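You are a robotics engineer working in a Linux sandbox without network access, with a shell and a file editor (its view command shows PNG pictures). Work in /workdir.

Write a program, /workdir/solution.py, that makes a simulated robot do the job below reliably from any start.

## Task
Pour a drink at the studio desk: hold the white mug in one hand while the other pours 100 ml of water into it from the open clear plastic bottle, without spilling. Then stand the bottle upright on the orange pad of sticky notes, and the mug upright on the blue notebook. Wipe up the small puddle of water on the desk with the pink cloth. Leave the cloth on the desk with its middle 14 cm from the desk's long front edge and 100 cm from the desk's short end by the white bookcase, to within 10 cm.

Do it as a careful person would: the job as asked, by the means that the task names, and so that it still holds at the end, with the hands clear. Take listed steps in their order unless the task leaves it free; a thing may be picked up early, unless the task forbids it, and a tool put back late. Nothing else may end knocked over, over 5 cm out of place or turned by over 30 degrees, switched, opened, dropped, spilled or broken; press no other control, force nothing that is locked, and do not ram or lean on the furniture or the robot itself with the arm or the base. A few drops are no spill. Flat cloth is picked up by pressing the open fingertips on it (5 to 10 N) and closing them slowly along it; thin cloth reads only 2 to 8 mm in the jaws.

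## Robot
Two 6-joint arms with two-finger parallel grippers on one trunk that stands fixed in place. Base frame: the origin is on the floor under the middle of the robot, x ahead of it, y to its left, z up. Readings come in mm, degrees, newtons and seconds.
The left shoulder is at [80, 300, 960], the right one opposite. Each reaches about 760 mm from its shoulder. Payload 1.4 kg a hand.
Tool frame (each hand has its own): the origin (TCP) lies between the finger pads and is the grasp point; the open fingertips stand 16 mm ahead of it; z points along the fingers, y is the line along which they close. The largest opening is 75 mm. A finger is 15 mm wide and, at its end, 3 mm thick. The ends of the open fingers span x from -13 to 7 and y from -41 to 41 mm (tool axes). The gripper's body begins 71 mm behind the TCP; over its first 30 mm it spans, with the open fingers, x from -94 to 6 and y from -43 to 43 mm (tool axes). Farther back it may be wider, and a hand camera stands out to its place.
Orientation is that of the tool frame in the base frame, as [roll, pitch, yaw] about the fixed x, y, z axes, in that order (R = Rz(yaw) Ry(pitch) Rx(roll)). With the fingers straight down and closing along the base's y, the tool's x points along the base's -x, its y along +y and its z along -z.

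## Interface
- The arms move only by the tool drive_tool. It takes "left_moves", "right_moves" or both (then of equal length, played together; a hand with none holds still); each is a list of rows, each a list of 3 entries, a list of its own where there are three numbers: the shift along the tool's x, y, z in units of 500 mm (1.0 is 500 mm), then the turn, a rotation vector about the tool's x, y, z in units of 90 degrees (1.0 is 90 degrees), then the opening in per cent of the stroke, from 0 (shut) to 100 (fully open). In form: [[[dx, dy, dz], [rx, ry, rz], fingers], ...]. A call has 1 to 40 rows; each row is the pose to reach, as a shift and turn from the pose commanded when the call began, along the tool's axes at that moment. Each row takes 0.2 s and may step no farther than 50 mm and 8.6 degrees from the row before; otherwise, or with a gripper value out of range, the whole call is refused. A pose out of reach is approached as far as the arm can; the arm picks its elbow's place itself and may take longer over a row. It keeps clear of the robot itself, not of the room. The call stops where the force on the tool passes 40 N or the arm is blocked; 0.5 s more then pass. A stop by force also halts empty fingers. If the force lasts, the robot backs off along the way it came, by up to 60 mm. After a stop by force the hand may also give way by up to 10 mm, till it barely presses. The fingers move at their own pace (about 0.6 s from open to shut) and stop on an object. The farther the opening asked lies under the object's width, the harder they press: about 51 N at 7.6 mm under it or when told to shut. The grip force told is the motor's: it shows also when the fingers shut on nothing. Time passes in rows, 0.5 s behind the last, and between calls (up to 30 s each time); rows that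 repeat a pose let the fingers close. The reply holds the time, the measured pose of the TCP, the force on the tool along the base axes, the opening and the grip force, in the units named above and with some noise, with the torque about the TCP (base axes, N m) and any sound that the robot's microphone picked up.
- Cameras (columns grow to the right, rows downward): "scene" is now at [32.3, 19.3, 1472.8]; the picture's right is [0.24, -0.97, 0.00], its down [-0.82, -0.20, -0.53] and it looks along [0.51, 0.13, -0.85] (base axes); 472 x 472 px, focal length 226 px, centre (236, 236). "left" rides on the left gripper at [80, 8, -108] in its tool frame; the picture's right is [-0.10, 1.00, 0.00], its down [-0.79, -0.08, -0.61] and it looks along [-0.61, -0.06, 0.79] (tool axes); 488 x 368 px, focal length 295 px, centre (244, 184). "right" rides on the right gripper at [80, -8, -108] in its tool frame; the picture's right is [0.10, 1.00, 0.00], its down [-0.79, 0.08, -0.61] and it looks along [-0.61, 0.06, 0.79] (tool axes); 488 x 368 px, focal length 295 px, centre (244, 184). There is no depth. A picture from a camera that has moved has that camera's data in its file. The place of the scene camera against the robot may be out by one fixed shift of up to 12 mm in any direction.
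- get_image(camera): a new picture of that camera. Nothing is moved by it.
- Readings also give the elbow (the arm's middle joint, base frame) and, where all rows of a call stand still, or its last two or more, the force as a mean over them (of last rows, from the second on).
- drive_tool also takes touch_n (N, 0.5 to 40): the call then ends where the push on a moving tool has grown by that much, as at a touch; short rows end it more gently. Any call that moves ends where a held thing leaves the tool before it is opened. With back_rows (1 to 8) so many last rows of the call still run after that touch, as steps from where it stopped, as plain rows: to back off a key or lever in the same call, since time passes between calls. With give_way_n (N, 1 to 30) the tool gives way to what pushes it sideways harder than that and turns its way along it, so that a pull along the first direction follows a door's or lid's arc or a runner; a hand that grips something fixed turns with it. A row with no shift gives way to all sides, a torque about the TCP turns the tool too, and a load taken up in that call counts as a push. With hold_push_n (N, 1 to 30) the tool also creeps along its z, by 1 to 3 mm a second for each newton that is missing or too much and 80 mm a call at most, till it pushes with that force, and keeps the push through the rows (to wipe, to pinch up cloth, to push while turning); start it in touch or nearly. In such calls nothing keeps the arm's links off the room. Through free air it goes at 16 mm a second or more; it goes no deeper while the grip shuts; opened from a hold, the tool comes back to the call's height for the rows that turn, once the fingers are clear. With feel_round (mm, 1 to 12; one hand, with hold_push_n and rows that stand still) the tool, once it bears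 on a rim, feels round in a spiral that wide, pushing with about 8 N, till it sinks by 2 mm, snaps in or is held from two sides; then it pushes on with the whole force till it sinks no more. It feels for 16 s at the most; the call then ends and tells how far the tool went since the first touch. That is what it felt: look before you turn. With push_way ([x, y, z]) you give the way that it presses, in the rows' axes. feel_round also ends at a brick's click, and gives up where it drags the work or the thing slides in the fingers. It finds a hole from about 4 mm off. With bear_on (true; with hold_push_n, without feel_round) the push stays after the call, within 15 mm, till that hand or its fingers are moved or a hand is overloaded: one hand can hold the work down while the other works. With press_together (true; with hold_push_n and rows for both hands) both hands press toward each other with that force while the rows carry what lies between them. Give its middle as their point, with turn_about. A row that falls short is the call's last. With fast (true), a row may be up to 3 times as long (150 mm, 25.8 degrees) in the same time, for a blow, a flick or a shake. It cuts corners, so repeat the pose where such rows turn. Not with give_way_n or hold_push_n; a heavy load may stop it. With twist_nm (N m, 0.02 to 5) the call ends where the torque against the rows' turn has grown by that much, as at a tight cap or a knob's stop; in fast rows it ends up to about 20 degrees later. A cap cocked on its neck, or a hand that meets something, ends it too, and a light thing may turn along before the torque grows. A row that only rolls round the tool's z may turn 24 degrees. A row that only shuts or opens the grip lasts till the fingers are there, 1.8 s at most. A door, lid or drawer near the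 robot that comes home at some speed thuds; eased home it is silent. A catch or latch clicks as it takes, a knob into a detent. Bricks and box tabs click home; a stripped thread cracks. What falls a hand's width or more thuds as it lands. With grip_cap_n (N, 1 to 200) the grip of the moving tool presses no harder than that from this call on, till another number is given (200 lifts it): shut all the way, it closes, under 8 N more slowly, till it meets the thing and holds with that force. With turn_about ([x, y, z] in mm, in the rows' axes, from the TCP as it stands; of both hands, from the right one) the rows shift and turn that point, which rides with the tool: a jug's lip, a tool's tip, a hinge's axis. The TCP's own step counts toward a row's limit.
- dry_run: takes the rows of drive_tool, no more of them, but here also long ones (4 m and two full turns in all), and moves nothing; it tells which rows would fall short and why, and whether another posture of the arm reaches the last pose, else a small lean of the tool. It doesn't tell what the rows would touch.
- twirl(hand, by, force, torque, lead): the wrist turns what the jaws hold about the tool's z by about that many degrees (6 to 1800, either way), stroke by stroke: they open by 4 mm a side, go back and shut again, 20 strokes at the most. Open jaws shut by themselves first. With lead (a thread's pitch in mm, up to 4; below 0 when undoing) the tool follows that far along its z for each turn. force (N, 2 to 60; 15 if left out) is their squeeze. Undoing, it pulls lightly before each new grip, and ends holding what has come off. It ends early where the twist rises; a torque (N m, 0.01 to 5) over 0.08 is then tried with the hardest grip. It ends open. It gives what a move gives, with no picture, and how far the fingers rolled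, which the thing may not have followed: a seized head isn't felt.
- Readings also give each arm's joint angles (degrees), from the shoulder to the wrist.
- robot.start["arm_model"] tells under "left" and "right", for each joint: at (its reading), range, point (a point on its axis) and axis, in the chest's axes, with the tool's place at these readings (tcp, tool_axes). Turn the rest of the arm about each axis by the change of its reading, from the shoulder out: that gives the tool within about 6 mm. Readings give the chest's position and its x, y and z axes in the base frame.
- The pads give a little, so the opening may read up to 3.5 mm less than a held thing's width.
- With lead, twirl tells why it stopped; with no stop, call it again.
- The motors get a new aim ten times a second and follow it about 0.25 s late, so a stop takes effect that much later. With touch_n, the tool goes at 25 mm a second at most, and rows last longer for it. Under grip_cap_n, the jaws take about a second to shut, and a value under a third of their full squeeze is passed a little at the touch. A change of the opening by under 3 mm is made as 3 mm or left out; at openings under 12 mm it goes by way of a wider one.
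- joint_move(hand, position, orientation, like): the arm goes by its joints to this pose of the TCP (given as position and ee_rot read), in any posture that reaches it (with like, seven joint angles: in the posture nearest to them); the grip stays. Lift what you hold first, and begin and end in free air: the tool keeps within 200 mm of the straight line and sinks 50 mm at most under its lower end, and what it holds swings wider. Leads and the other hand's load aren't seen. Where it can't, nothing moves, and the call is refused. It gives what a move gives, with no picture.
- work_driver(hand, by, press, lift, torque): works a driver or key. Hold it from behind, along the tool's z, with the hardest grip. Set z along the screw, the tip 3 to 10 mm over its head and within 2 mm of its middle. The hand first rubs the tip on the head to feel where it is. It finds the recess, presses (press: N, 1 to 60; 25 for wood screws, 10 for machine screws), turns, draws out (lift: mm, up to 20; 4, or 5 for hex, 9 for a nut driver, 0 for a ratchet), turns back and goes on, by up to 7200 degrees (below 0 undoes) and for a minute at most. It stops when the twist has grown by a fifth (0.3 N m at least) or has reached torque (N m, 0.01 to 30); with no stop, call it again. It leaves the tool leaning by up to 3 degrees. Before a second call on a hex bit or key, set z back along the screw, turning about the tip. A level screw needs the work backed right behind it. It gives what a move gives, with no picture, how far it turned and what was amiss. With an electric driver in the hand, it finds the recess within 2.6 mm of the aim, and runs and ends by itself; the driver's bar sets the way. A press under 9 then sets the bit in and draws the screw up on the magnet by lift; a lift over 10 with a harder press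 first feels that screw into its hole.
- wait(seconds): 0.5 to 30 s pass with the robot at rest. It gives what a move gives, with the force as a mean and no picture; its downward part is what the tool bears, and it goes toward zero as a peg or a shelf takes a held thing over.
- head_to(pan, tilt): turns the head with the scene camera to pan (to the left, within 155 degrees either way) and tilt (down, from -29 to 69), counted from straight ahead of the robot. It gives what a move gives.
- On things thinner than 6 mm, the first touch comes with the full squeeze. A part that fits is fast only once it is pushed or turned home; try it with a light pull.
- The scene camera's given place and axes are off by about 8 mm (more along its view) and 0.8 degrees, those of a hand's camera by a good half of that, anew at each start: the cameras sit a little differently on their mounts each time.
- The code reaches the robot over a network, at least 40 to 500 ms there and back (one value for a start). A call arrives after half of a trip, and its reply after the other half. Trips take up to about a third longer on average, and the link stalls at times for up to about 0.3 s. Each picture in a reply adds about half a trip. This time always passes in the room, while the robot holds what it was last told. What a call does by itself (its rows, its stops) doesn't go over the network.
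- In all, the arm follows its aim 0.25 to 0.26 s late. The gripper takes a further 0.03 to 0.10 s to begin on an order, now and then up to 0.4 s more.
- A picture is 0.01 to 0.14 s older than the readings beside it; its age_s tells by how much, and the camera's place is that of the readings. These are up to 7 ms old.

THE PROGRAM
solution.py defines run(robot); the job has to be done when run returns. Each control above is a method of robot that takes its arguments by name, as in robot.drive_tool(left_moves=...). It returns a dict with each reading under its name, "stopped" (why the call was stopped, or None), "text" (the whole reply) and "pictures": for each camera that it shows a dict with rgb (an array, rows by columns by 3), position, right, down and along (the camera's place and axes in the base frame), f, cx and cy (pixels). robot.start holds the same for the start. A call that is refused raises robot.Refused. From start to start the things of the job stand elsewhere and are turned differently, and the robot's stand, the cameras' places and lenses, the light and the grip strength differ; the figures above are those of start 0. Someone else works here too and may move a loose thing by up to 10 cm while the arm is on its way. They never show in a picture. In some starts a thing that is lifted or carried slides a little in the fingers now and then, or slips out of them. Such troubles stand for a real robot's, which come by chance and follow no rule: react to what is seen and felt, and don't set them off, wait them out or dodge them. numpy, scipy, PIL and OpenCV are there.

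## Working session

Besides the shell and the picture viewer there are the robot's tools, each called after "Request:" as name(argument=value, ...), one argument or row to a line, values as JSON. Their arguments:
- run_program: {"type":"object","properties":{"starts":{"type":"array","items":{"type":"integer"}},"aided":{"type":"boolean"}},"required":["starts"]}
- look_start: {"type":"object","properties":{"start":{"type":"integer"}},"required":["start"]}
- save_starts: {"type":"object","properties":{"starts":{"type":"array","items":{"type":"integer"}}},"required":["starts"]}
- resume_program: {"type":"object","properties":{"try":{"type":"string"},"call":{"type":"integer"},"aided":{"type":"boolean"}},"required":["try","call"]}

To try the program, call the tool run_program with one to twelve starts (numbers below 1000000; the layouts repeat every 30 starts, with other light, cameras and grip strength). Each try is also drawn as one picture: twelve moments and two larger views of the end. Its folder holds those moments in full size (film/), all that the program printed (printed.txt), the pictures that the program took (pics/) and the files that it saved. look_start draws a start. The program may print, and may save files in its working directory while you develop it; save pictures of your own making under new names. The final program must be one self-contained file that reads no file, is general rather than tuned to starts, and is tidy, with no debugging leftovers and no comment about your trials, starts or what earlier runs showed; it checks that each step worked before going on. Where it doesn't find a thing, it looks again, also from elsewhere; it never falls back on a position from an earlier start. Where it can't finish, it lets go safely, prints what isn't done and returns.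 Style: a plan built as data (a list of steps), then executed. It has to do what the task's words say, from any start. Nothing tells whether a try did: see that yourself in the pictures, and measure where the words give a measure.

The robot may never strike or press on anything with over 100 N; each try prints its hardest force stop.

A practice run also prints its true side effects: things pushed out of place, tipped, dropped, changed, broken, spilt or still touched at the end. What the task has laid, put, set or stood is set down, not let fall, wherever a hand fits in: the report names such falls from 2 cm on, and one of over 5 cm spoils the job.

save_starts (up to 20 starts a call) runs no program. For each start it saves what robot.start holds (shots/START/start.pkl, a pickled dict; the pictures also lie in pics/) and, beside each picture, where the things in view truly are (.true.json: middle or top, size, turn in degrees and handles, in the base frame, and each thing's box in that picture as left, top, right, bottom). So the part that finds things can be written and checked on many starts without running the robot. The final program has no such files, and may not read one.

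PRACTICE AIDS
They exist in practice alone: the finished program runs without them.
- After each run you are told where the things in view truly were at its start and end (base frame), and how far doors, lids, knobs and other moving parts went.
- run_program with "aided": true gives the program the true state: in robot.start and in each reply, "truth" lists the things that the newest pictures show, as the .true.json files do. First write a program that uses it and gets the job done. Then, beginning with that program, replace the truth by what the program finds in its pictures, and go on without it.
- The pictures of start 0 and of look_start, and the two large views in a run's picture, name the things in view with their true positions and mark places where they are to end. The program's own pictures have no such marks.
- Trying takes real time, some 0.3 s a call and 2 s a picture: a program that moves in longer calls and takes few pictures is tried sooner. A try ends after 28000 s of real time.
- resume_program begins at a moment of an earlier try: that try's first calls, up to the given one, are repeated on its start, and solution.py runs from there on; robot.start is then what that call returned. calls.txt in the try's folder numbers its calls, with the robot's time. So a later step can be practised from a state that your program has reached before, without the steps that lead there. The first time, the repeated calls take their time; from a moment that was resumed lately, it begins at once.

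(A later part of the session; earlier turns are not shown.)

```bash
cd /workdir && sed -n 420,1010p solution.py
```

```text
def seen_from(view, centre, axis):
    offset = view.p - centre
    return length(np.cross(offset, axis)), offset @ axis


def mug_outline(eye):
    """The mug about the middle of its rim, as seen from eye = (distance from the axis, height)."""
    shape = Outline()
    points, out = flanks(MUG_R, -86, -8, eye[0], 12)
    shape.add(points, -out, "light", 0.35)
    points, out = around(MUG_R - 1.0, 1.5 - MUG_H, -70, 70, 14)
    shape.add(points, 0.6 * UP - out, "light", 0.35)
    points, out = around(MUG_R - 0.3, -1.0, 80, 280, 22)
    shape.add(points, -out, "light", 0.35)
    points, out = around(MUG_R - 0.5, -1.0, -80, 80, 16)
    shape.add(points, -out, "light", 0.12, 0.5)
    points, out = around(MUG_INNER + 0.5, -0.7, -110, 110, 22)
    return shape.add(points, out, "light", 0.2)


def bottle_outline(eye):
    """The bottle about the middle of its foot: from near by its label and neck ring, from afar its water too."""
    shape = Outline()
    points, out = flanks(BOTTLE_R, LABEL[0] + 2, LABEL[1] - 2, eye[0], 12)
    label_top = around(BOTTLE_R, LABEL[1] - 1.5, -72, 72, 16)[0]
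    label_foot = around(BOTTLE_R, LABEL[0], -72, 72, 16)[0]
    if np.hypot(*eye) > 650:
        shape.add(points, -out, "light", 0.4)
        shape.add(label_top, -UP, "light", 0.25, 0.7).add(label_foot, UP, "green", 0.1, 0.5)
        points, out = flanks(BOTTLE_R, 12, LABEL[0] - 5, eye[0], 8)
        shape.add(points, -out, "light", 0.25, 0.6)
        points, out = around(BOTTLE_R - 2, 3, -70, 70, 12)
        shape.add(points, UP - out, "light", 0.25, 0.6)
        points, out = around(BOTTLE_R, LABEL[1], 110, 250, 12)
        shape.add(points, -out, "light", 0.25, 0.6)
        points, out = around(RING_R + 1.5, np.mean(RING), count=16)
        return shape.add(points, -out, "orange", 0.25, 1.6)
    shape.add(points, -out, "light", -0.25, 0.6).add(points, -out, "orange", -0.12, 0.4)
    shape.add(label_top, -UP, "light", 0.3).add(label_top, UP, "green", 0.1, 0.4)
    shape.add(label_top + 1.5 * UP, -UP, "green", 0.1, 0.4).add(label_foot, UP, "green", 0.15, 1.3)
    shape.add(around(RING_R, RING[0], -65, 65, 8)[0], UP, "orange", 0.2, 1.5)
    shape.add(around(RING_R, RING[1], -65, 65, 8)[0], -UP, "orange", 0.2, 1.5)
    points, out = flanks(RING_R, RING[0] + 1.5, RING[1] - 1.5, eye[0], 2)
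    return shape.add(points, -out, "orange", 0.2, 1.5)


def finger_outline():
    """The edges of the open fingers, in tool axes."""
    shape = Outline()
    for side in (np.array([1, 1, 1]), np.array([1, -1, 1])):
        back = np.vstack([np.linspace((2.6, 40.2, 13), (5.4, 42.9, -14), 10),
                          np.linspace((5.5, 43.6, -18), (6, 53.5, -52), 10)])
        shape.add(back * side, side * (0.3, 1, 0), "light", 0.25)
        shape.add(np.linspace((-9, 37.5, 14), (-45, 37.5, -32), 12) * side, side * (0, -1, 0), "light", -0.25, 0.7)
        shape.add(np.linspace((2, 38.5, 16), (3, 39, 16), 3) * side, (0, 0, 1), "light", -0.25)
    return shape


def fit_fingers(views, mount):
    """How far the open fingers truly stand from where a camera on this mount expects them, in tool axes."""
    shape = finger_outline()
    tools = [pose(view.R, view.p) @ np.linalg.inv(mount) for view in views]

    def score(x, blur):
        return sum(shape.score(view, np.broadcast_to(T[:3, :3], (len(x), 3, 3)), placed(T, x), blur)
                   for view, T in zip(views, tools)) / len(views)

    places = grid(np.zeros(3), 15, 2.5, np.arange(-15, 15.1, 2.5))
    starts = peaks(places, score(places, 2.0), 7, 3)
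    return max((climb(score, start, [2, 1.5, 2], (1.5, 0.7)) for start in starts), key=lambda fit: fit[1])


Fit = namedtuple("Fit", "centre axes score")
Doubt = namedtuple("Doubt", "height lean")


def best_of(fits):
    return max(fits, key=lambda fit: fit.score)


def blurs_for(view, point):
    return (2.0, 1.2, 0.7) if view.pixel_at(point) < 2.2 else (1.0, 0.6)


class Round:
    """A round thing: its outline, the height of its origin over its foot, and that of its middle over the origin."""

    def __init__(self, outline, origin, middle, least, lean):
        self.outline, self.origin, self.middle, self.least, self.lean = outline, origin, middle, least, lean

    def score(self, view, centre, axis):
        shape, blur = self.outline(seen_from(view, centre, axis)), blurs_for(view, centre)[-1]
        return float(shape.score(view, facing(centre[None], axis, view.p), centre[None], blur)[0])

    def refine(self, view, centre, axis, shift, lean):
        """Refine place and axis; shift and lean tell how unsure they are (toward the eye, across, along the axis)."""
        shape = self.outline(seen_from(view, centre, axis))
        frame = facing(centre, axis, view.p)

        def poses(x):
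            axes = normed(axis + np.radians(x[:, 3:]) @ frame[:, :2].T)
            centres = centre + self.middle * (axis - axes) + x[:, :3] @ frame.T
            return facing(centres, axes, view.p), centres

        spread = np.r_[np.broadcast_to(shift, 3), np.broadcast_to(lean, 2)]
        best, score = climb(lambda x, blur: shape.score(view, *poses(x), blur), np.zeros(5), 0.4 * spread,
                            blurs_for(view, centre)[-2:], spread)
        R, p = poses(best[None])
        return Fit(p[0], R[0], score)

    def search(self, view, places, axis, blur, lean, count):
        shape = self.outline(seen_from(view, places.mean(0), axis))
        values = np.concatenate([shape.score(view, facing(some, axis, view.p), some, blur)
                                 for some in np.array_split(places, 1 + len(places) // 8000)])
        shift = (5, 5, 2 if view.camera == "scene" else 5)
        return best_of([self.refine(view, place, axis, shift, lean) for place in peaks(places, values, 8, count)])

    def close_by(self, view, near, axis, lean, reach=14):
        """Search finely all round a place."""
        step = max(2.0, 1.5 * view.pixel_at(near))
        levels = np.arange(-reach, reach + 0.1, step) if view.camera != "scene" else (0.0,)
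        return self.search(view, grid(near, reach, step, levels), axis, 1.2, lean, 3)

    def in_jaws(self, view, centre, axis):
        """Search between the fingers, where the thing may have slid down or deeper, and swung about its middle."""
        slides, depths, swings = np.arange(-55, 7, 1.5), np.arange(-4, 13, 2.0), np.arange(-15, 16, 2.5)
        shifts = np.stack(np.meshgrid(slides, depths, swings), -1).reshape(-1, 3)
        inward = facing(centre, axis, view.p)[:, 0]
        axes = normed(axis + np.radians(shifts[:, 2:]) * inward)
        centres = centre + self.middle * (axis - axes) + shifts[:, :1] * axes + shifts[:, 1:2] * inward
        values = self.outline(seen_from(view, centre, axis)).score(view, facing(centres, axes, view.p), centres, 2.0)
        starts = [np.r_[centre, axis]] + peaks(np.hstack([centres, axes]), values, 8, 3)
        return best_of([self.refine(view, start[:3], start[3:], (2.5, 1.5, 3), (2, 1.5)) for start in starts])

    def find(self, view, near, reach, doubt):
        """Search round a place for the thing standing upright."""
        fit = self.close_by(view, near, UP, doubt.lean)
        if fit.score < self.least + 0.2:
            blur = blurs_for(view, near)[0]
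            step = max(view.pixel_at(near) * blur, reach / 85)
            levels = np.arange(-2 * doubt.height, 2 * doubt.height + 0.1, 4) if view.camera != "scene" else (0.0,)
            places = grid(near, reach, step * (1.5 if len(levels) > 5 else 1), levels)
            fit = best_of([fit, self.search(view, places, UP, blur, doubt.lean, 5)])
        if view.camera == "scene":
            return fit
        axes = [normed(UP + np.radians(doubt.lean) * toward(way)) for way in range(0, 360, 90)]
        middle = fit.centre + self.middle * fit.axes[:, 2]
        return best_of([fit] + [self.refine(view, middle - self.middle * axis, axis, 5, doubt.lean) for axis in axes])


class Slab:
    """A flat box of one colour; its origin is the middle of its top."""

    def __init__(self, size, colour, contrast, least):
        self.size, self.colour, self.origin, self.least, self.lean = size, colour, size[2], least, 30.0
        self.shape = Outline()
        half = np.array([size[0], size[1], 0]) / 2
        for out, side in (((1, 0, 0), (0, 1, 0)), ((0, 1, 0), (1, 0, 0))):
            for sign in (1, -1):
                middle, run = sign * half * out, 0.88 * half * side
                self.shape.add(np.linspace(middle - run, middle + run, 12), -sign * np.array(out), colour, contrast)

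    def find(self, view, near, reach, doubt):
        blurs = blurs_for(view, near)
        places = grid(near, reach, max(1.5 * view.pixel_at(near) * blurs[0], reach / 70))
        colour = sample(view.feature(self.colour, blurs[0]), view.project(places[None]), cv2.BORDER_CONSTANT)[0]
        places = places[np.argsort(-colour)[:700]]
        yaws = np.arange(0, 90 if self.size[0] == self.size[1] else 180, 7.5)
        tries = np.column_stack([np.repeat(places, len(yaws), 0), np.tile(yaws, len(places))])
        spread = np.array([5, 5, doubt.height, 4])

        def score(x, blur):
            return self.shape.score(view, Rot.from_euler("z", x[:, 3:], degrees=True).as_matrix(), x[:, :3], blur)

        stayed = np.column_stack([np.tile(near, (len(yaws), 1)), yaws])
        starts = peaks(tries, score(tries, blurs[0]), 25, 3) + peaks(stayed, score(stayed, blurs[0]), 25, 1)
        fits = [climb(score, start, 0.6 * spread, blurs, spread) for start in starts]
        best, value = max(fits, key=lambda fit: fit[1] - min(0.1, length(fit[0][:3] - near) / 300))
        return Fit(best[:3], turn(best[3] * UP), value)


THINGS = {
    "mug": Round(mug_outline, MUG_H, -MUG_H / 2, 0.5, 0.9),
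    "bottle": Round(bottle_outline, 0.0, 100.0, 0.38, 1.5),
    "pad": Slab(PAD, "pad", 0.6, 0.35),
    "notebook": Slab(NOTEBOOK, "notebook", 0.4, 0.35),
}
BODIES = {
    "mug": np.vstack([around(MUG_R + 3, z)[0] for z in (0, -MUG_H)]),
    "bottle": np.vstack([around(r + 4, z)[0] for r, z in ((BOTTLE_R, 0), (BOTTLE_R, 155), (RING_R, BOTTLE_H))]),
}
HANDLE_WAYS = np.arange(0, 360, 5)


def handle_evidence(view, rim):
    """For each bearing: how much a light handle shows there beside the mug's body."""
    free = view.without([rim + BODIES["mug"]]).open
    light = view.feature("light", 1.0)
    bow = np.radians(np.linspace(-60, 75, 16))
    evidence = []
    for way in HANDLE_WAYS:
        line = rim + np.outer(MUG_R + 33 * np.cos(bow), toward(way)) + np.outer(29 * np.sin(bow) - 45, UP)
        uv = view.project(line)
        across = normed(np.gradient(uv, axis=0))[:, ::-1] * (1, -1) * 11 / view.pixel_at(rim)
        lines = np.stack([uv, uv + across, uv - across])
        values, seen = sample(light, lines), sample(free, lines, cv2.BORDER_CONSTANT)
        beside = (values[1:] * seen[1:]).sum(0) / np.maximum(seen[1:].sum(0), 1e-6)
        seen = seen[0] * (seen[1:].sum(0) > 0.5)
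        evidence.append((np.clip(values[0] - beside, -0.6, 0.6) * seen).sum() / (4 + seen.sum()))
    return np.array(evidence)


def neck_outline(eye):
    """The orange ring of the bottle's neck about its middle, seen from the mouth; its far half shows through."""
    shape = Outline()
    for first, side, weight in ((-90, 1, 1.0), (90, -1, 0.6)):
        for radius, sign in ((RING_R, -1), (RING_INNER, 1)):
            points, out = around(radius, sign * side * np.ptp(RING) / 2, first, first + 180, 18)
            across = out - np.outer(out[:, 0] * eye[0] / max(eye[1], 0.2 * eye[0]), UP)
            shape.add(points, sign * across, "orange", 0.3, weight)
    return shape


NECK = Round(neck_outline, 0.0, 0.0, 0.36, None)


def water_level(view, mug):
    """The height of the water over the foot of a mug with this pose, and how clearly its edge shows."""
    rim, axis = mug[:3, 3], mug[:3, 2]
    axes = facing(rim, axis, view.p)
    heights = np.arange(MUG_FLOOR + 3, 70, 0.25)
    ring = around(MUG_INNER, 0, 100, 260, 60)[0] @ axes.T
    edges = rim + (heights[:, None, None] - MUG_H - ring[:, 2:] / axis[2]) * axis + ring
    uv = view.project(edges)
    across = normed(np.gradient(uv, axis=1))[..., ::-1] * (1, -1)
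    across *= 1.2 * np.sign((across * (view.project(edges - axis) - uv)).sum(-1, keepdims=True))
    image = view.feature("water", 0.8)
    seen = sample(view.open * view.hull(around(MUG_INNER - 1.5, 0, count=48)[0] @ axes.T + rim), uv)
    rise = np.clip(sample(image, uv + across) - sample(image, uv - across), -0.08, 0.08) / 0.08
    clearness = np.convolve((rise * seen).sum(1) / (8 + seen.sum(1)), np.hanning(9) / 4, "same")
    return heights[np.argmax(clearness)], clearness.max()


def find_desk(view):
    """The desk's pose: at its front right corner, x along the front edge to that corner, y to the back."""
    warm, light = view.feature("warm", 1.0), view.feature("light", 1.0)

    def step(image, points, out):
        outside, inside = (sample(image, view.project(points + way * out), cv2.BORDER_REFLECT) for way in (12, -12))
        return np.tanh((outside - inside) / 0.3).mean(-1)

    def crest(places, values):
        near = np.linalg.norm(places - places[np.argmax(values)], axis=1) < 40
        return places[near & (values >= values.max() - 0.2)].mean(0)

    def front(yaw):
        starts = at(WORK_AREA, DESK_Z) - np.arange(-100, 500, 4.0)[:, None] * toward(yaw + 90)
        values = step(warm, starts[:, None] + np.linspace(-350, 550, 60)[:, None] * toward(yaw), -toward(yaw + 90))
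        return values.max(), yaw, crest(starts, values)

    front_score, yaw, start = max((front(yaw) for yaw in np.arange(-100, 0, 0.5)), key=lambda line: line[0])
    corners = start + np.arange(300, 1300, 4.0)[:, None] * toward(yaw)
    ends = corners[:, None] + np.linspace(20, 650, 60)[:, None] * toward(yaw + 90)
    values = (step(warm, ends, toward(yaw)) + step(light, ends, toward(yaw))) / 2
    return pose(turn(yaw * UP), crest(corners, values)), min(front_score, values.max())


def cloth_patch(view):
    """The points of the largest pink patch, taken to lie on the desk."""
    pink = (view.feature("cloth", 1.0) * view.open > 0.22).astype(np.uint8)
    _, labels, stats, _ = cv2.connectedComponentsWithStats(cv2.morphologyEx(pink, cv2.MORPH_CLOSE, np.ones((3, 3))))
    best = np.zeros((0, 3))
    for label in 1 + np.argsort(-stats[1:, cv2.CC_STAT_AREA])[:4]:
        rough = view.on_level(np.argwhere(labels == label)[:, ::-1].mean(0), DESK_Z + 10)
        places = grid(rough, 260, 4.0)
        inside = sample((labels == label).astype(np.float32), view.project(places[None]), cv2.BORDER_CONSTANT)[0] > 0.5
        if inside.sum() > len(best) and length(rough[:2]) < 1100:
            best = places[inside]
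    return best


def puddle_evidence(view, centres):
    """For each place on the desk: how well a smooth patch with a sharp, closed edge shows round it."""
    radii, ways, contrast = np.arange(9, 56, 1.5), around(1, 0, count=36)[1], 0.08
    uv = view.project(centres[:, None, None] + ways[:, None] * radii[:, None]).reshape(len(centres), -1, 2)
    light = sample(view.feature("light", 0.7), uv).reshape(-1, len(ways), len(radii))
    seen = sample(view.open, uv, cv2.BORDER_CONSTANT).reshape(light.shape)
    drop = light[..., :-2] - light[..., 2:]
    edge = drop[..., 3:-3] - np.maximum(0, (drop[..., :-6] + drop[..., 6:]) / 2)
    rough = np.cumsum(np.minimum(np.abs(drop[..., :-6]), 0.15), -1) / np.arange(1, edge.shape[-1] + 1)
    gain = ((np.clip(edge / contrast, -1, 1) - rough / contrast) * seen[..., 4:-4])[..., 4:]
    best = gain[:, 0]
    for way in range(1, len(ways)):
        padded = np.pad(best, ((0, 0), (3, 3)), constant_values=-99)
        best = gain[:, way] + np.max([padded[:, k:k + best.shape[1]] - 0.1 * (k - 3) ** 2 for k in range(7)], 0)
    return best.max(1) / len(ways)


# ---------------------------------------------------------------- the robot

FRICTION = np.array([0.2, 0.55, 0.4, 0.36, 0.32, 0.34])
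COMPLIANCE = np.array([0.72, 0.72, 0.72, 2.9, 5.7, 5.7])
ROW_TIME, ROW_LIMIT, CALL_ROWS = 0.2, (48.0, 8.2), 40
TIPS = np.array([0.0, 0.0, 16.0])
HAND_BODY = np.array([(x, y, z) for x in (-98, 10) for y in (-54, 54) for z in (-110, -47)], float)
HAND_HULL = np.array([(x, y * side, z) for side in (-1, 0, 1) for x, y, z in (
    (0, 41, 16), (-30, 47, -15), (-60, 54, -47), (-94, 54, -71),
    (-45, 54, -71), (6, 54, -56), (55, 25, -90), (100, 25, -95))])


class Link:
    """The robot and its latest readings."""

    def __init__(self, robot):
        self.robot, self.reply = robot, robot.start

    def call(self, name, **arguments):
        try:
            reply = getattr(self.robot, name)(**arguments)
        except self.robot.Refused as refusal:
            raise Trouble(f"{name} was refused: {refusal}") from refusal
        if "left_joint angles" in reply:
            self.reply = reply
        return reply

    def picture(self, camera):
        return self.call("get_image", camera=camera)["pictures"][camera]


class Hand:
    """Moves and pictures in true poses. The motors' aim leads the soft joints by their friction and their sag."""

    def __init__(self, link, name):
        self.link, self.name = link, name
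        self.arm = Arm(link.reply, name)
        self.aim = self.joints
        self.opening = 100.0
        self.way_out = []
        self.bear(0.0)
        R = Rot.from_euler("xyz", link.reply[name + "_ee_rot"], degrees=True).as_matrix()
        tool = pose(R, link.reply[name + "_position"])
        self.mount = self.given_mount = np.linalg.inv(tool) @ camera_pose(link.reply["pictures"][name])

    @property
    def joints(self):
        return np.array(self.link.reply[self.name + "_joint angles"])[Arm.TURNING]

    @property
    def tool(self):
        return self.arm.tool(self.joints)

    @property
    def width(self):
        return self.link.reply[self.name + "_width"]

    def view_of(self, picture):
        joints = self.arm.reach(camera_pose(picture) @ np.linalg.inv(self.given_mount), self.joints, -5, np.zeros(9))[0]
        view = View(picture, self.arm.tool(joints) @ self.mount, self.name, joints)
        view.hide_hand(self.arm.tool(joints), self.width)
        return view

    def look(self):
        return self.view_of(self.link.picture(self.name))

    def bodies(self):
        """Sets of points that enclose the hand and the links of its arm."""
        T, points, _ = self.arm.chain(self.joints, self.arm.error)
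        ball = 55 * np.vstack([np.eye(3), -np.eye(3)])
        ends = [*points[1:5], placed(T, (0, 0, -110))]
        return [placed(T, HAND_HULL)] + [np.vstack([a + ball, b + ball]) for a, b in zip(ends, ends[1:])]

    def downward(self, tips, heading, spare=15.0):
        """The steepest pose with the fingertips at a place, that leaves some reach to spare outward and upward."""
        way = bearing(tips - self.arm.foot)
        for lean in range(0, 60, 5):
            R = turn(lean * toward(way - 90)) @ pointing(heading)
            T = pose(R, tips - R @ TIPS)
            if all(self.arm.can_reach(shifted(T, spare * toward(way) + up * UP)) for up in (0, 40)):
                break
        return T

    def bear(self, weight, point=(0.0, 0.0, 0.0)):
        """From the next move on, hold up a weight (N) at a point of the tool; below 0, press down with it."""
        self.weight, self.weight_point, self.trim = weight, point, np.zeros(6)

    def relax(self):
        """Aim at where the arm is, so that it stays there when the fingers open."""
        self.bear(0.0)
        self.drive(np.linspace(self.aim, self.joints, 3)[1:])

    def sag(self, joints):
        T, points, axes = self.arm.chain(joints, self.arm.error)
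        torques = (axes * np.cross(placed(T, self.weight_point) - points, self.weight * UP)).sum(1) / 1000
        return COMPLIANCE * torques + self.trim

    def paced(self, path, speed):
        """Joint readings along a path, one for each row, gently started and ended."""
        poses = [self.arm.as_read(joints) for joints in path]
        way = np.cumsum([0] + [max(*np.multiply(apart(A, B), (1, 5.8)), 1e-6) for A, B in zip(poses, poses[1:])])
        count = int(np.ceil(way[-1] * np.pi / 2 / (ROW_TIME * speed)))
        marks = way[-1] * (1 - np.cos(np.pi * np.arange(1, count + 1) / count)) / 2
        return np.column_stack([np.interp(marks, way, column) for column in np.transpose(path)])

    def follow(self, path, speed=180.0, touching=False):
        """Drive through a list of joint readings, after taking up any change of the load."""
        start = last = self.joints
        slack = self.aim - start - self.sag(start)
        lead = np.clip(slack, -FRICTION, FRICTION)
        ramp = int(np.abs(slack - lead).max() / 0.35)
        aims = list(np.linspace(self.aim, self.aim - slack + lead, ramp + 1)[1:])
        for joints in self.paced([start, *path, *[start] * (len(path) == 0)], speed):
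            lead = np.clip(lead + 8 * (joints - last), -FRICTION, FRICTION)
            aims.append(joints + lead + self.sag(joints))
            last = joints
        self.drive(np.clip(aims, self.arm.range[:, 0] + 0.1, self.arm.range[:, 1] - 0.1))
        if touching:
            return
        slack = self.aim - self.joints - self.sag(self.joints)
        miss = slack - np.where(np.abs(last - start) > 0.3, lead, np.clip(slack, -FRICTION, FRICTION))
        if self.weight:
            self.trim = np.clip(self.trim + 0.7 * miss, -3, 3)
        else:
            self.aim = self.aim - np.sign(miss) * np.maximum(np.abs(miss) - 0.25, 0.3 * np.abs(miss))

    def drive(self, aims):
        poses = [self.arm.as_read(self.aim)]
        for goal in map(self.arm.as_read, aims):
            last, count = poses[-1], int(1 + max(np.divide(apart(poses[-1], goal), ROW_LIMIT)))
            poses += [between(last, goal, (k + 1) / count) for k in range(count)]
        self.aim = aims[-1]
        for first in range(0, len(poses) - 1, CALL_ROWS):
            steps = np.linalg.inv(poses[first]) @ poses[first + 1:first + 1 + CALL_ROWS]
            rows = [[(T[:3, 3] / 500).tolist(), (turn_of(T[:3, :3]) / 90).tolist(), self.opening] for T in steps]
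            stopped = self.link.call("drive_tool", **{self.name + "_moves": rows})["stopped"]
            if stopped:
                if "left the tool" in stopped:
                    self.bear(0.0)
                self.aim = self.joints + self.sag(self.joints)
                raise Trouble(f"the {self.name} arm stopped: {stopped}")

    def move(self, *poses, **options):
        """Drive the tool on straight lines through poses."""
        path, last = [self.joints], self.tool
        for goal in poses:
            count = int(1 + max(np.divide(apart(last, goal), (25, 5))))
            for k in range(count):
                path.append(self.arm.reach(between(last, goal, (k + 1) / count), path[-1])[0])
            if np.greater(apart(self.arm.tool(path[-1]), goal), (8, 12)).any():
                raise Trouble(f"a pose is out of the {self.name} arm's reach")
            last = goal
        self.follow(path[1:], **options)

    def settle(self, *poses, within=2.0, **options):
        """Move, and make up for what the soft joints leave undone."""
        self.move(*poses, **options)
        for _ in range(2):
            if max(np.multiply(apart(self.tool, poses[-1]), (1, 2))) > within:
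                self.move(poses[-1], speed=60)

    def swing(self, goal, **options):
        """Go to a pose by turning all joints evenly."""
        self.follow(np.linspace(self.joints, self.arm.reach(goal, self.joints)[0], 13)[1:], **options)

    def back_out(self):
        """Leave by the poses that were noted on the way in."""
        poses, self.way_out = self.way_out, []
        if poses:
            self.move(poses[0], speed=70, touching=True)
            self.move(*poses[1:])

    def fingers(self, *widths, **options):
        """Open or close the fingers through widths, one a row."""
        rows = [[[0, 0, 0], [0, 0, 0], float(np.clip(100 * width / STROKE, 0, 100))] for width in widths]
        self.opening = rows[-1][2]
        if self.link.call("drive_tool", **{self.name + "_moves": rows}, **options)["stopped"]:
            self.aim = self.joints
            self.link.call("drive_tool", **{self.name + "_moves": rows[-1:] * 4})


# ---------------------------------------------------------------- the job

DRINK_ML = 100.0
CLOTH_GOAL = (-1000.0, 140.0, 0.0)
ML_PER_MM = np.pi * MUG_INNER ** 2 / 1000
RIM_GRIP = np.array([6.0, 37.0, 9.0])
BOTTLE_GRIP_HEIGHT, BOTTLE_GRIP_DEPTH, BOTTLE_GRIP_PITCH, BOTTLE_GRIP_N = 108.0, 1.0, 10.0, 30.0
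GRIP_WIDTHS = {"mug": (3.0, 16.0), "bottle": (50.0, 68.0), "cloth": (1.5, 40.0)}
WEIGHTS = {"mug": 3.0, "bottle": 3.3}
SUPPORTS = {"mug": "notebook", "bottle": "pad"}
CARRY_Z = DESK_Z + 36
HEAD_VIEWS = [(0, 45), (-15, 48), (15, 50), (0, 55)]
PUDDLE_VIEWS = [(18, -50), (32, -10), (0, 10), (None, -30), (None, -65), (45, -40), (-15, -20), (None, 10)]
TRIES = 8


class Job:
    def __init__(self, robot):
        self.link = Link(robot)
        self.left, self.right, self.head = Hand(self.link, "left"), Hand(self.link, "right"), Head()
        self.hand_for = {"mug": self.left, "bottle": self.right, "cloth": self.left}
        self.survey = Survey({"left": self.left.arm, "right": self.right.arm, "scene": self.head})
        self.head_views = cycle(HEAD_VIEWS)
        self.axes, self.held, self.first_heading = {}, {}, {}
        self.handle = np.zeros(len(HANDLE_WAYS))
        self.overview = self.desk = self.steady = self.puddle = None
        self.way_back = []
        self.miss = np.zeros(3)
        self.ml = self.tilt = self.heading = 0.0

    # ------------------------------------------------------------ where things are

    def pose_of(self, name):
        if name in self.held:
            return self.hand_for[name].tool @ self.held[name]
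        return pose(np.eye(3), self.survey.place(name))

    def beyond(self, name, place):
        """How far a place lies outside the edge of the pad or the notebook."""
        outside = np.abs((place - self.survey.place(name)) @ self.axes[name])[:2] - np.array(THINGS[name].size[:2]) / 2
        return length(np.maximum(outside, 0)) + min(outside.max(), 0)

    def footing(self, place):
        """The height of what lies under a place."""
        under = [THINGS[name].origin for name in self.axes if self.beyond(name, place) < 0]
        return DESK_Z + max(under, default=0.0)

    def clearance(self, points, names):
        """How near some points come to the mug or the bottle."""
        gaps = []
        for name in names:
            body = placed(self.pose_of(name), BODIES[name])
            middle = body.mean(0)
            radius = np.linalg.norm((body - middle)[:, :2], axis=1).max()
            aside = np.linalg.norm((points - middle)[:, :2], axis=1) - radius
            gaps.append(np.maximum(aside, points[:, 2] - body[:, 2].max()).min())
        return min(gaps)

    def doubt(self, camera):
        if camera == "scene":
            return Doubt(2, 1)
        known = sum(seen.camera == camera for seen in self.survey.sightings)
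        return Doubt(12, 4) if known == 0 else Doubt(6, 3) if known < 3 else Doubt(4, 2)

    def scene(self):
        return self.head.view_of(self.link.picture("scene")).without(self.left.bodies() + self.right.bodies())

    def sight(self, view, name, reach):
        """Look for a thing within a reach of where it should be; tell whether it was seen."""
        return (self.sight_round if name in BODIES else self.sight_flat)(view, name, reach)

    def sight_round(self, view, name, reach):
        """Look for the standing mug or bottle, and take it into the survey."""
        thing, near = THINGS[name], self.survey.place(name)
        fit = thing.find(view, at(near, self.footing(near) + thing.origin), reach, self.doubt(view.camera))
        if fit.score < thing.least:
            return False
        spot = self.survey.spot_of.get(name)
        level = self.footing(fit.centre) + thing.origin
        self.survey.add(name, view, fit.centre, fit.axes[:, 2], level, 30.0 if view.camera == "scene" else thing.lean)
        if name == "mug":
            self.handle = handle_evidence(view, fit.centre) + self.handle * (self.survey.spot_of[name] == spot)
        return True

    def sight_flat(self, view, name, reach):
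        """Look for the pad or the notebook. A view that shows only part of it just tells whether it has been moved."""
        thing, near = THINGS[name], at(self.survey.place(name), DESK_Z + THINGS[name].origin)
        view = view.without(placed(self.pose_of(other), body) for other, body in BODIES.items())
        fit = thing.find(view, near, reach, self.doubt(view.camera))
        if fit.score < thing.least:
            return False
        if fit.score > thing.least + 0.35 and not self.held:
            self.survey.add(name, view, fit.centre, UP, near[2], thing.lean)
        elif name not in self.axes or (fit.score > thing.least + 0.15 and length(fit.centre - near) > 18):
            self.survey.expect(name, at(fit.centre, near[2]))
        else:
            return True
        self.axes[name] = fit.axes
        return True

    def park(self, hand):
        way = 25 if hand is self.left else -35
        hand.swing(pose(pointing(way), hand.arm.foot + 300 * toward(way) + 1000 * UP))

    def lookout(self, name, aside=0.0):
        """A pose high over the desk from which the camera of the hand that takes a thing sees it."""
        foot, place = self.hand_for[name].arm.foot, at(self.survey.place(name), 0)
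        way = bearing(place - foot) + aside
        back, pitch = (170, 60) if name == "bottle" else (90, 75)
        return pose(pointing(way, pitch), at(place - max(back, length(place - foot) - 430) * toward(way), 1010))

    def locate(self, name):
```

```bash
cd /workdir && sed -n 1010,1330p solution.py
```

```text
    def locate(self, name):
        """Find the mug or the bottle with its hand's camera; failing that, by way of the scene camera."""
        hand = self.hand_for[name]
        for aside in (0, 20, -20):
            hand.swing(self.lookout(name, aside))
            view = hand.look()
            if self.sight(view, name, 130):
                return view
            self.park(hand)
            self.sight(self.scene(), name, 400)
        raise Trouble(f"the {name} was not found")

    def sight_again(self, name):
        """Look at the mug or the bottle on the way to it; tell by how much that has corrected its place."""
        place = self.survey.place(name)
        if not self.sight(self.hand_for[name].look(), name, 130) or length(self.survey.place(name) - place) > 35:
            raise Trouble(f"the {name} is no longer where it was")
        return length(self.survey.place(name) - place)

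    def look_round(self):
        """The bottle may hide the pad from the head; the right camera finds it then."""
        self.park(self.left)
        self.park(self.right)
        pan, tilt = next(self.head_views)
        self.link.call("head_to", pan=pan, tilt=tilt)
        self.overview = self.link.picture("scene")
        if find_desk(self.head.view_of(self.overview))[1] < 0.35:
            raise Trouble("the edges of the desk were not found")
        for name in THINGS:
            if not self.sight(self.head.view_of(self.overview), name, 450) and name != "pad":
                raise Trouble(f"the {name} was not found")

    def learn_hand(self, name, others):
        """Find a hand's fingers against its camera, and its arm's errors from a few looks at things."""
        hand = self.hand_for[name]
        pictures = [self.link.picture(hand.name)]
        for aside in (-25, 25, 0):
            hand.swing(self.lookout(name, aside))
            pictures.append(self.link.picture(hand.name))
        views = [View(picture, camera_pose(picture), hand.name, None) for picture in pictures]
        shift, score = fit_fingers(views, hand.given_mount)
        if score < 0.25:
            raise Trouble(f"the {hand.name} fingers were not made out")
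        hand.mount = shifted(hand.given_mount, -shift)
        found = 0
        for picture in pictures[1:]:
            found += self.sight(hand.view_of(picture), name, 130)
            for other in others:
                self.sight(hand.view_of(picture), other, 35 if other in self.survey.spot_of else 400)
        if found < 2:
            self.locate(name)
            raise Trouble(f"the {name} was seen too seldom")

    def learn_hands(self):
        self.learn_hand("bottle", ("mug", "pad"))
        if "pad" not in self.axes:
            self.look_round()
            raise Trouble("the pad was not found")
        self.park(self.right)
        self.learn_hand("mug", ("bottle",))
        self.desk = find_desk(self.head.view_of(self.overview))[0]

    # ------------------------------------------------------------ holding mug and bottle

    def holding(self, name, foot, heading):
        """The tool's pose that holds the mug or the bottle upright with its foot at a place."""
        return pose(turn(heading * UP), foot + THINGS[name].origin * UP) @ np.linalg.inv(self.held[name])

    def foot_of(self, name):
        return placed(self.pose_of(name), -THINGS[name].origin * UP)

    def heading_of(self, name):
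        return bearing(self.pose_of(name)[:3, 0])

    def gripped(self, name):
        low, high = GRIP_WIDTHS[name]
        return low < self.hand_for[name].width < high

    def check_grip(self, name, view=None):
        """Make sure that a thing is in the hand and see how it sits there; a given view may show only part of it."""
        hand, thing = self.hand_for[name], THINGS[name]
        if not self.gripped(name):
            raise Trouble(f"the {name} is not in the hand")
        gain = 0.08 if view or name == "bottle" else 0.0
        view = view or hand.look()
        tool = hand.arm.tool(view.reading)
        T = tool @ self.held[name]
        fit = thing.refine(view, T[:3, 3], T[:3, 2], (2.5, 1.5, 3) if name == "bottle" else 4, 2.5)
        if name == "bottle" or fit.score < 0.5:
            fit = best_of([fit, thing.in_jaws(view, T[:3, 3], T[:3, 2])])
        if name == "mug" and fit.score < 0.45:
            fit = best_of([fit, thing.close_by(view, T[:3, 3], T[:3, 2], 8, 22)])
        seen = pose(upright(fit.axes[:, 2]).T @ upright(T[:3, 2]) @ T[:3, :3], fit.centre)
        if fit.score > max(thing.least - 0.08, thing.score(view, T[:3, 3], T[:3, 2]) + gain):
            self.held[name] = np.linalg.inv(tool) @ seen

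    def bear(self, name):
        poured = self.ml / 100 * (1 if name == "mug" else -1)
        self.hand_for[name].bear(WEIGHTS[name] + poured, placed(self.held[name], (50 - THINGS[name].origin) * UP))

    def lift(self, name):
        """Take the weight of a thing that has just been gripped, and raise it."""
        hand, foot = self.hand_for[name], self.survey.place(name) - THINGS[name].origin * UP
        self.check_grip(name)
        self.first_heading[name] = self.heading_of(name)
        self.bear(name)
        hand.way_out = []
        raised = shifted(hand.tool, max(CARRY_Z - foot[2], 20) * UP)
        nearer = [shifted(raised, back * normed(at(hand.arm.foot - foot, 0))) for back in range(0, 31, 5)]
        hand.settle(next(filter(hand.arm.can_reach, nearer), nearer[-1]), within=4, speed=70)
        self.check_grip(name)

    def carry(self, name, place, heading, z=CARRY_Z):
        hand, low = self.hand_for[name], CARRY_Z - self.foot_of(name)[2]
        rise = [shifted(hand.tool, low * UP)] if low > 10 else []
        hand.settle(*rise, self.holding(name, at(place, z), heading), within=4, speed=130)
        self.check_grip(name)

    def stand(self, name, place):
        """Lower a thing that hangs over a place, let the place take its weight, and leave it."""
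        hand, heading = self.hand_for[name], self.heading_of(name)
        foot = at(place, self.footing(place))
        hand.settle(self.holding(name, foot + 10 * UP, heading), speed=60)
        down = self.holding(name, foot - UP, heading)
        hand.move(down, speed=25, touching=True)
        hand.bear(0.0)
        hand.move(down, speed=25, touching=True)
        self.release(name)

    def release(self, name):
        hand, T = self.hand_for[name], self.pose_of(name)
        origin = THINGS[name].origin if name in THINGS else 0.0
        self.survey.expect(name, at(T[:3, 3], self.footing(T[:3, 3]) + origin))
        del self.held[name]
        hand.relax()
        hand.fingers(*np.linspace(hand.width + 5, STROKE, 5), STROKE, STROKE)
        if name == "bottle":
            back = -toward(bearing(T[:3, 0]))
            hand.way_out = [shifted(hand.tool, 20 * back + 10 * UP), shifted(hand.tool, 70 * back + 20 * UP),
                            self.bottle_pose(25, 130, 40)]
        else:
            clear = backed(hand.tool, 50)
            hand.way_out = [clear, hand.downward(at(clear[:3, 3], 960), bearing(T[:3, 0]))]
        hand.back_out()

    def put_back(self, name):
        place = self.survey.place(name)
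        if length((self.foot_of(name) - place)[:2]) > 40:
            self.carry(name, place, self.first_heading[name])
        self.stand(name, place)

    def end_place(self, name):
        """Place and heading at which a held thing is to end: the middle of its support, or the nearest in reach."""
        arm, middle = self.hand_for[name].arm, self.survey.place(SUPPORTS[name])
        way = bearing(middle - arm.foot)
        heading = self.mug_heading() if name == "mug" else way
        for short in range(0, 25, 2):
            place = middle - short * toward(way)
            if all(arm.can_reach(self.holding(name, at(place, z), heading), 0.5) for z in (middle[2], CARRY_Z)):
                break
        return place, heading

    def make_room(self, name):
        """Carry the mug or the bottle, if it is held, to hang over the place where it is to end."""
        if name in self.held:
            self.carry(name, *self.end_place(name), CARRY_Z + 4 * (name == "mug"))

    # ------------------------------------------------------------ taking the mug

    def rim_pose(self, wall, pitch):
        return pose(pointing(wall - 90, pitch), self.survey.place("mug") + pointing(wall - 90) @ RIM_GRIP)

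    def rim_grasp(self):
        """The steepest pinch on the rim that is in reach and clear, best with the handle away from the bottle."""
        arm, handle = self.left.arm, HANDLE_WAYS[np.argmax(self.handle)]
        best = bearing(self.survey.place("mug") - arm.foot) + 145
        walls = [wall for wall in best + np.arange(-115, 50, 10) if abs(wrapped(handle - wall)) >= 50]
        walls.sort(key=lambda wall: abs(wall - best) + 3 * max(0, 50 - abs(wrapped(handle - wall - 168))))
        for pitch in range(90, 30, -5):
            for wall in walls:
                grasp = self.rim_pose(wall, pitch)
                if self.clearance(placed(grasp, HAND_HULL), ["bottle"]) > 15 and arm.can_reach(shifted(grasp, 15 * UP)):
                    return wall, pitch
        raise Trouble("the mug is out of reach")

    def pinch_mug(self):
        hand = self.left
        self.locate("mug")
        wall, pitch = self.rim_grasp()
        hand.way_out = [hand.downward(at(backed(self.rim_pose(wall, pitch), 60)[:3, 3], 985), wall - 90)]
        hand.swing(hand.way_out[0])
        for back in (60, 45, 45, 45):
            hand.settle(backed(self.rim_pose(wall, pitch), back))
            if self.sight_again("mug") < 3 and back < 60:
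                break
        grasp = self.rim_pose(wall, pitch)
        hand.way_out.insert(0, backed(grasp, 45))
        hand.move(grasp, speed=70)
        rim, view = self.survey.place("mug"), hand.look()
        fit = THINGS["mug"].refine(view, rim, UP, 5, 2)
        if fit.score < 0.4 or length(fit.centre - rim) > 12:
            raise Trouble("the mug's rim is not between the fingers")
        hand.fingers(60, 45, 30, 22, 15, 0, 0, 0)
        self.held["mug"] = np.linalg.inv(hand.tool) @ pose(turn((wall - 90) * UP), fit.centre)
        self.handle = np.roll(self.handle, -round((wall - 90) / 5))
        self.lift("mug")
        return pitch

    def free_spot(self):
        """A place on the bare desk where the left hand reaches the mug from straight above."""
        def room(place):
            in_front_strip = 110 - abs(placed(np.linalg.inv(self.desk), place)[1] - 130)
            gaps = [self.beyond(name, place) for name in self.axes] + [self.clearance(place[None], ["bottle"]) - 30]
            return min(*gaps, in_front_strip, 70) - 0.01 * length(place - self.pose_of("mug")[:3, 3])

        foot = at(self.left.arm.foot, DESK_Z)
        return max((foot + far * toward(way) for far in range(430, 511, 20) for way in range(-60, 10, 2)), key=room)

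    def take_mug(self):
        """The camera sees into the mug only from straight above, so a far mug is first brought nearer."""
        self.make_room("bottle")
        if self.pinch_mug() < 80:
            spot = self.free_spot()
            self.carry("mug", spot, self.heading_of("mug"))
            self.stand("mug", spot)
            self.pinch_mug()

    def mug_heading(self):
        """The heading over the notebook that turns the mug's handle away from where the cloth is used and left."""
        place = self.survey.place("notebook")
        away = bearing(-self.desk[:3, 0] - self.desk[:3, 1]) - HANDLE_WAYS[np.argmax(self.handle)]
        headings = bearing(place - self.left.arm.foot) + np.arange(-60, 76, 15)
        return min(headings, key=lambda heading: max(abs(wrapped(heading - away)), 70) + 0.1 * abs(heading - 30))

    # ------------------------------------------------------------ taking the bottle

    def bottle_pose(self, pitch, back=0.0, up=0.0):
        place = self.survey.place("bottle")
        heading = bearing(place - self.right.arm.foot)
        R = pointing(heading, pitch)
        return pose(R, place + (BOTTLE_GRIP_HEIGHT + up) * UP + BOTTLE_GRIP_DEPTH * R[:, 2] - back * toward(heading))

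    def check_seat(self):
        """A bottle that has slid far in the fingers would bring the hand too near the mug, so it is taken anew."""
        neck, place = BOTTLE_H * UP, self.survey.place("bottle")
        meant = placed(np.linalg.inv(self.bottle_pose(BOTTLE_GRIP_PITCH)), place + neck)
        if length(placed(self.held["bottle"], neck) - meant) > 20:
            self.put_back("bottle")
            raise Trouble("the bottle has slid in the fingers")

    def take_bottle(self):
        hand = self.right
        self.make_room("mug")
        self.sight(self.locate("bottle"), "pad", 130)
        for pitch, back, up in [(25, 130, 40), (BOTTLE_GRIP_PITCH, 100, 16)] + 3 * [(BOTTLE_GRIP_PITCH, 62, 10)]:
            hand.way_out.insert(0, self.bottle_pose(pitch, back, up))
            hand.settle(hand.way_out[0], within=4 if back > 70 else 2)
            if self.sight_again("bottle") < 1.5 and back < 70:
                break
        place, grasp = self.survey.place("bottle"), self.bottle_pose(BOTTLE_GRIP_PITCH)
        hand.move(grasp, speed=60)
        view = hand.look()
        fit = THINGS["bottle"].refine(view, place, UP, 5, 2)
        if fit.score < 0.35:
            raise Trouble("the bottle is not between the fingers")
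        hand.fingers(*[0] * 8, grip_cap_n=BOTTLE_GRIP_N)
        self.held["bottle"] = np.linalg.inv(hand.tool) @ pose(turn(bearing(place - hand.arm.foot) * UP), place)
        self.held["bottle"][1, 3] = 0.0
        self.lift("bottle")
        self.check_seat()

    # ------------------------------------------------------------ pouring

    def tipped(self, lip, tilt):
        """The right tool's pose that tips the bottle to the left of the pouring heading, with its lip at a place."""
        spin = 22 * min(1, tilt / 70)
        R = turn(self.heading * UP) @ turn([-tilt, 0, 0]) @ turn([0, 0, spin])
        return pose(R, lip - R @ (BOTTLE_H * UP + 12 * toward(90 - spin))) @ np.linalg.inv(self.held["bottle"])

    def over_rim(self, rim, short, tilt):
        """The right tool's pose that has the tipped bottle's lip above a rim, short of its middle."""
        above = np.interp(tilt, (66, 72, 85, 100), (39, 34, 27, 23))
        return self.tipped(rim + turn(self.heading * UP) @ (-4, -short, above) - self.miss, tilt)

    def measure(self, view):
        """The water in the held mug, in ml; none shows where its edge is not seen."""
        level, clearness = water_level(view, self.left.arm.tool(view.reading) @ self.held["mug"])
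        return (level - MUG_FLOOR) * ML_PER_MM if clearness > 0.35 else 0.0

    def sight_neck(self, view, reach=0):
        """Learn how far the left camera sees the bottle's neck from where the right arm has it."""
        T = self.pose_of("bottle")
        ring = placed(T, np.mean(RING) * UP) + self.miss
        fit = NECK.refine(view, ring, T[:3, 2], 4, 2)
        if reach or fit.score < NECK.least + 0.2:
            fit = best_of([fit, NECK.close_by(view, ring, T[:3, 2], 2, reach or 20)])
        if fit.score < NECK.least:
            return False
        change = fit.centre - ring
        self.miss = self.miss + change * (1.0 if reach else 0.6 if length(change) > 3.5 else 0.0)
        return True

    def meet(self):
        """Tip the bottle to short of pouring, then bring the mug under its lip along the left camera's sight."""
        front = placed(self.desk, np.column_stack([np.arange(-1300, -700, 5.0), np.full(120, 140), np.zeros(120)]))
        spot = min(front, key=lambda place: abs(length(at(place, 0) - self.left.arm.foot) - 440))
        self.heading, self.miss = bearing(spot - self.right.arm.foot) - 8, np.zeros(3)
        side, rim = toward(self.heading + 90), at(spot, CARRY_Z + MUG_H)
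        self.carry("bottle", spot - 200 * side, self.heading)
        self.check_seat()
        meeting = self.holding("mug", at(spot, CARRY_Z), self.heading - 15)
        sight = normed(rim - 36 * side + 40 * UP - (meeting @ self.left.mount)[:3, 3])
        self.carry("mug", spot - 80 * sight, self.heading - 15, CARRY_Z - 80 * sight[2])
        tilts = np.linspace(0, 60, 13)
        lips = zip(np.interp(tilts, (0, 60), (188, 62)), np.interp(tilts, (0, 30, 60), (118, 100, 54)), tilts)
        tipping = [self.tipped(rim - short * side + above * UP, tilt) for short, above, tilt in lips]
        self.way_back = tipping[::-1]
        self.right.move(*tipping, self.over_rim(rim, 24, 68), speed=130)
        for back, short, tilt, reach in ((80, 24, 68, 42), (80, 22, 68, 12), (40, 18, 70, 0), (0, 15, 72, 0)):
            self.right.settle(self.over_rim(rim, short, tilt), speed=60)
            foot = at(spot, CARRY_Z) - back * sight
```

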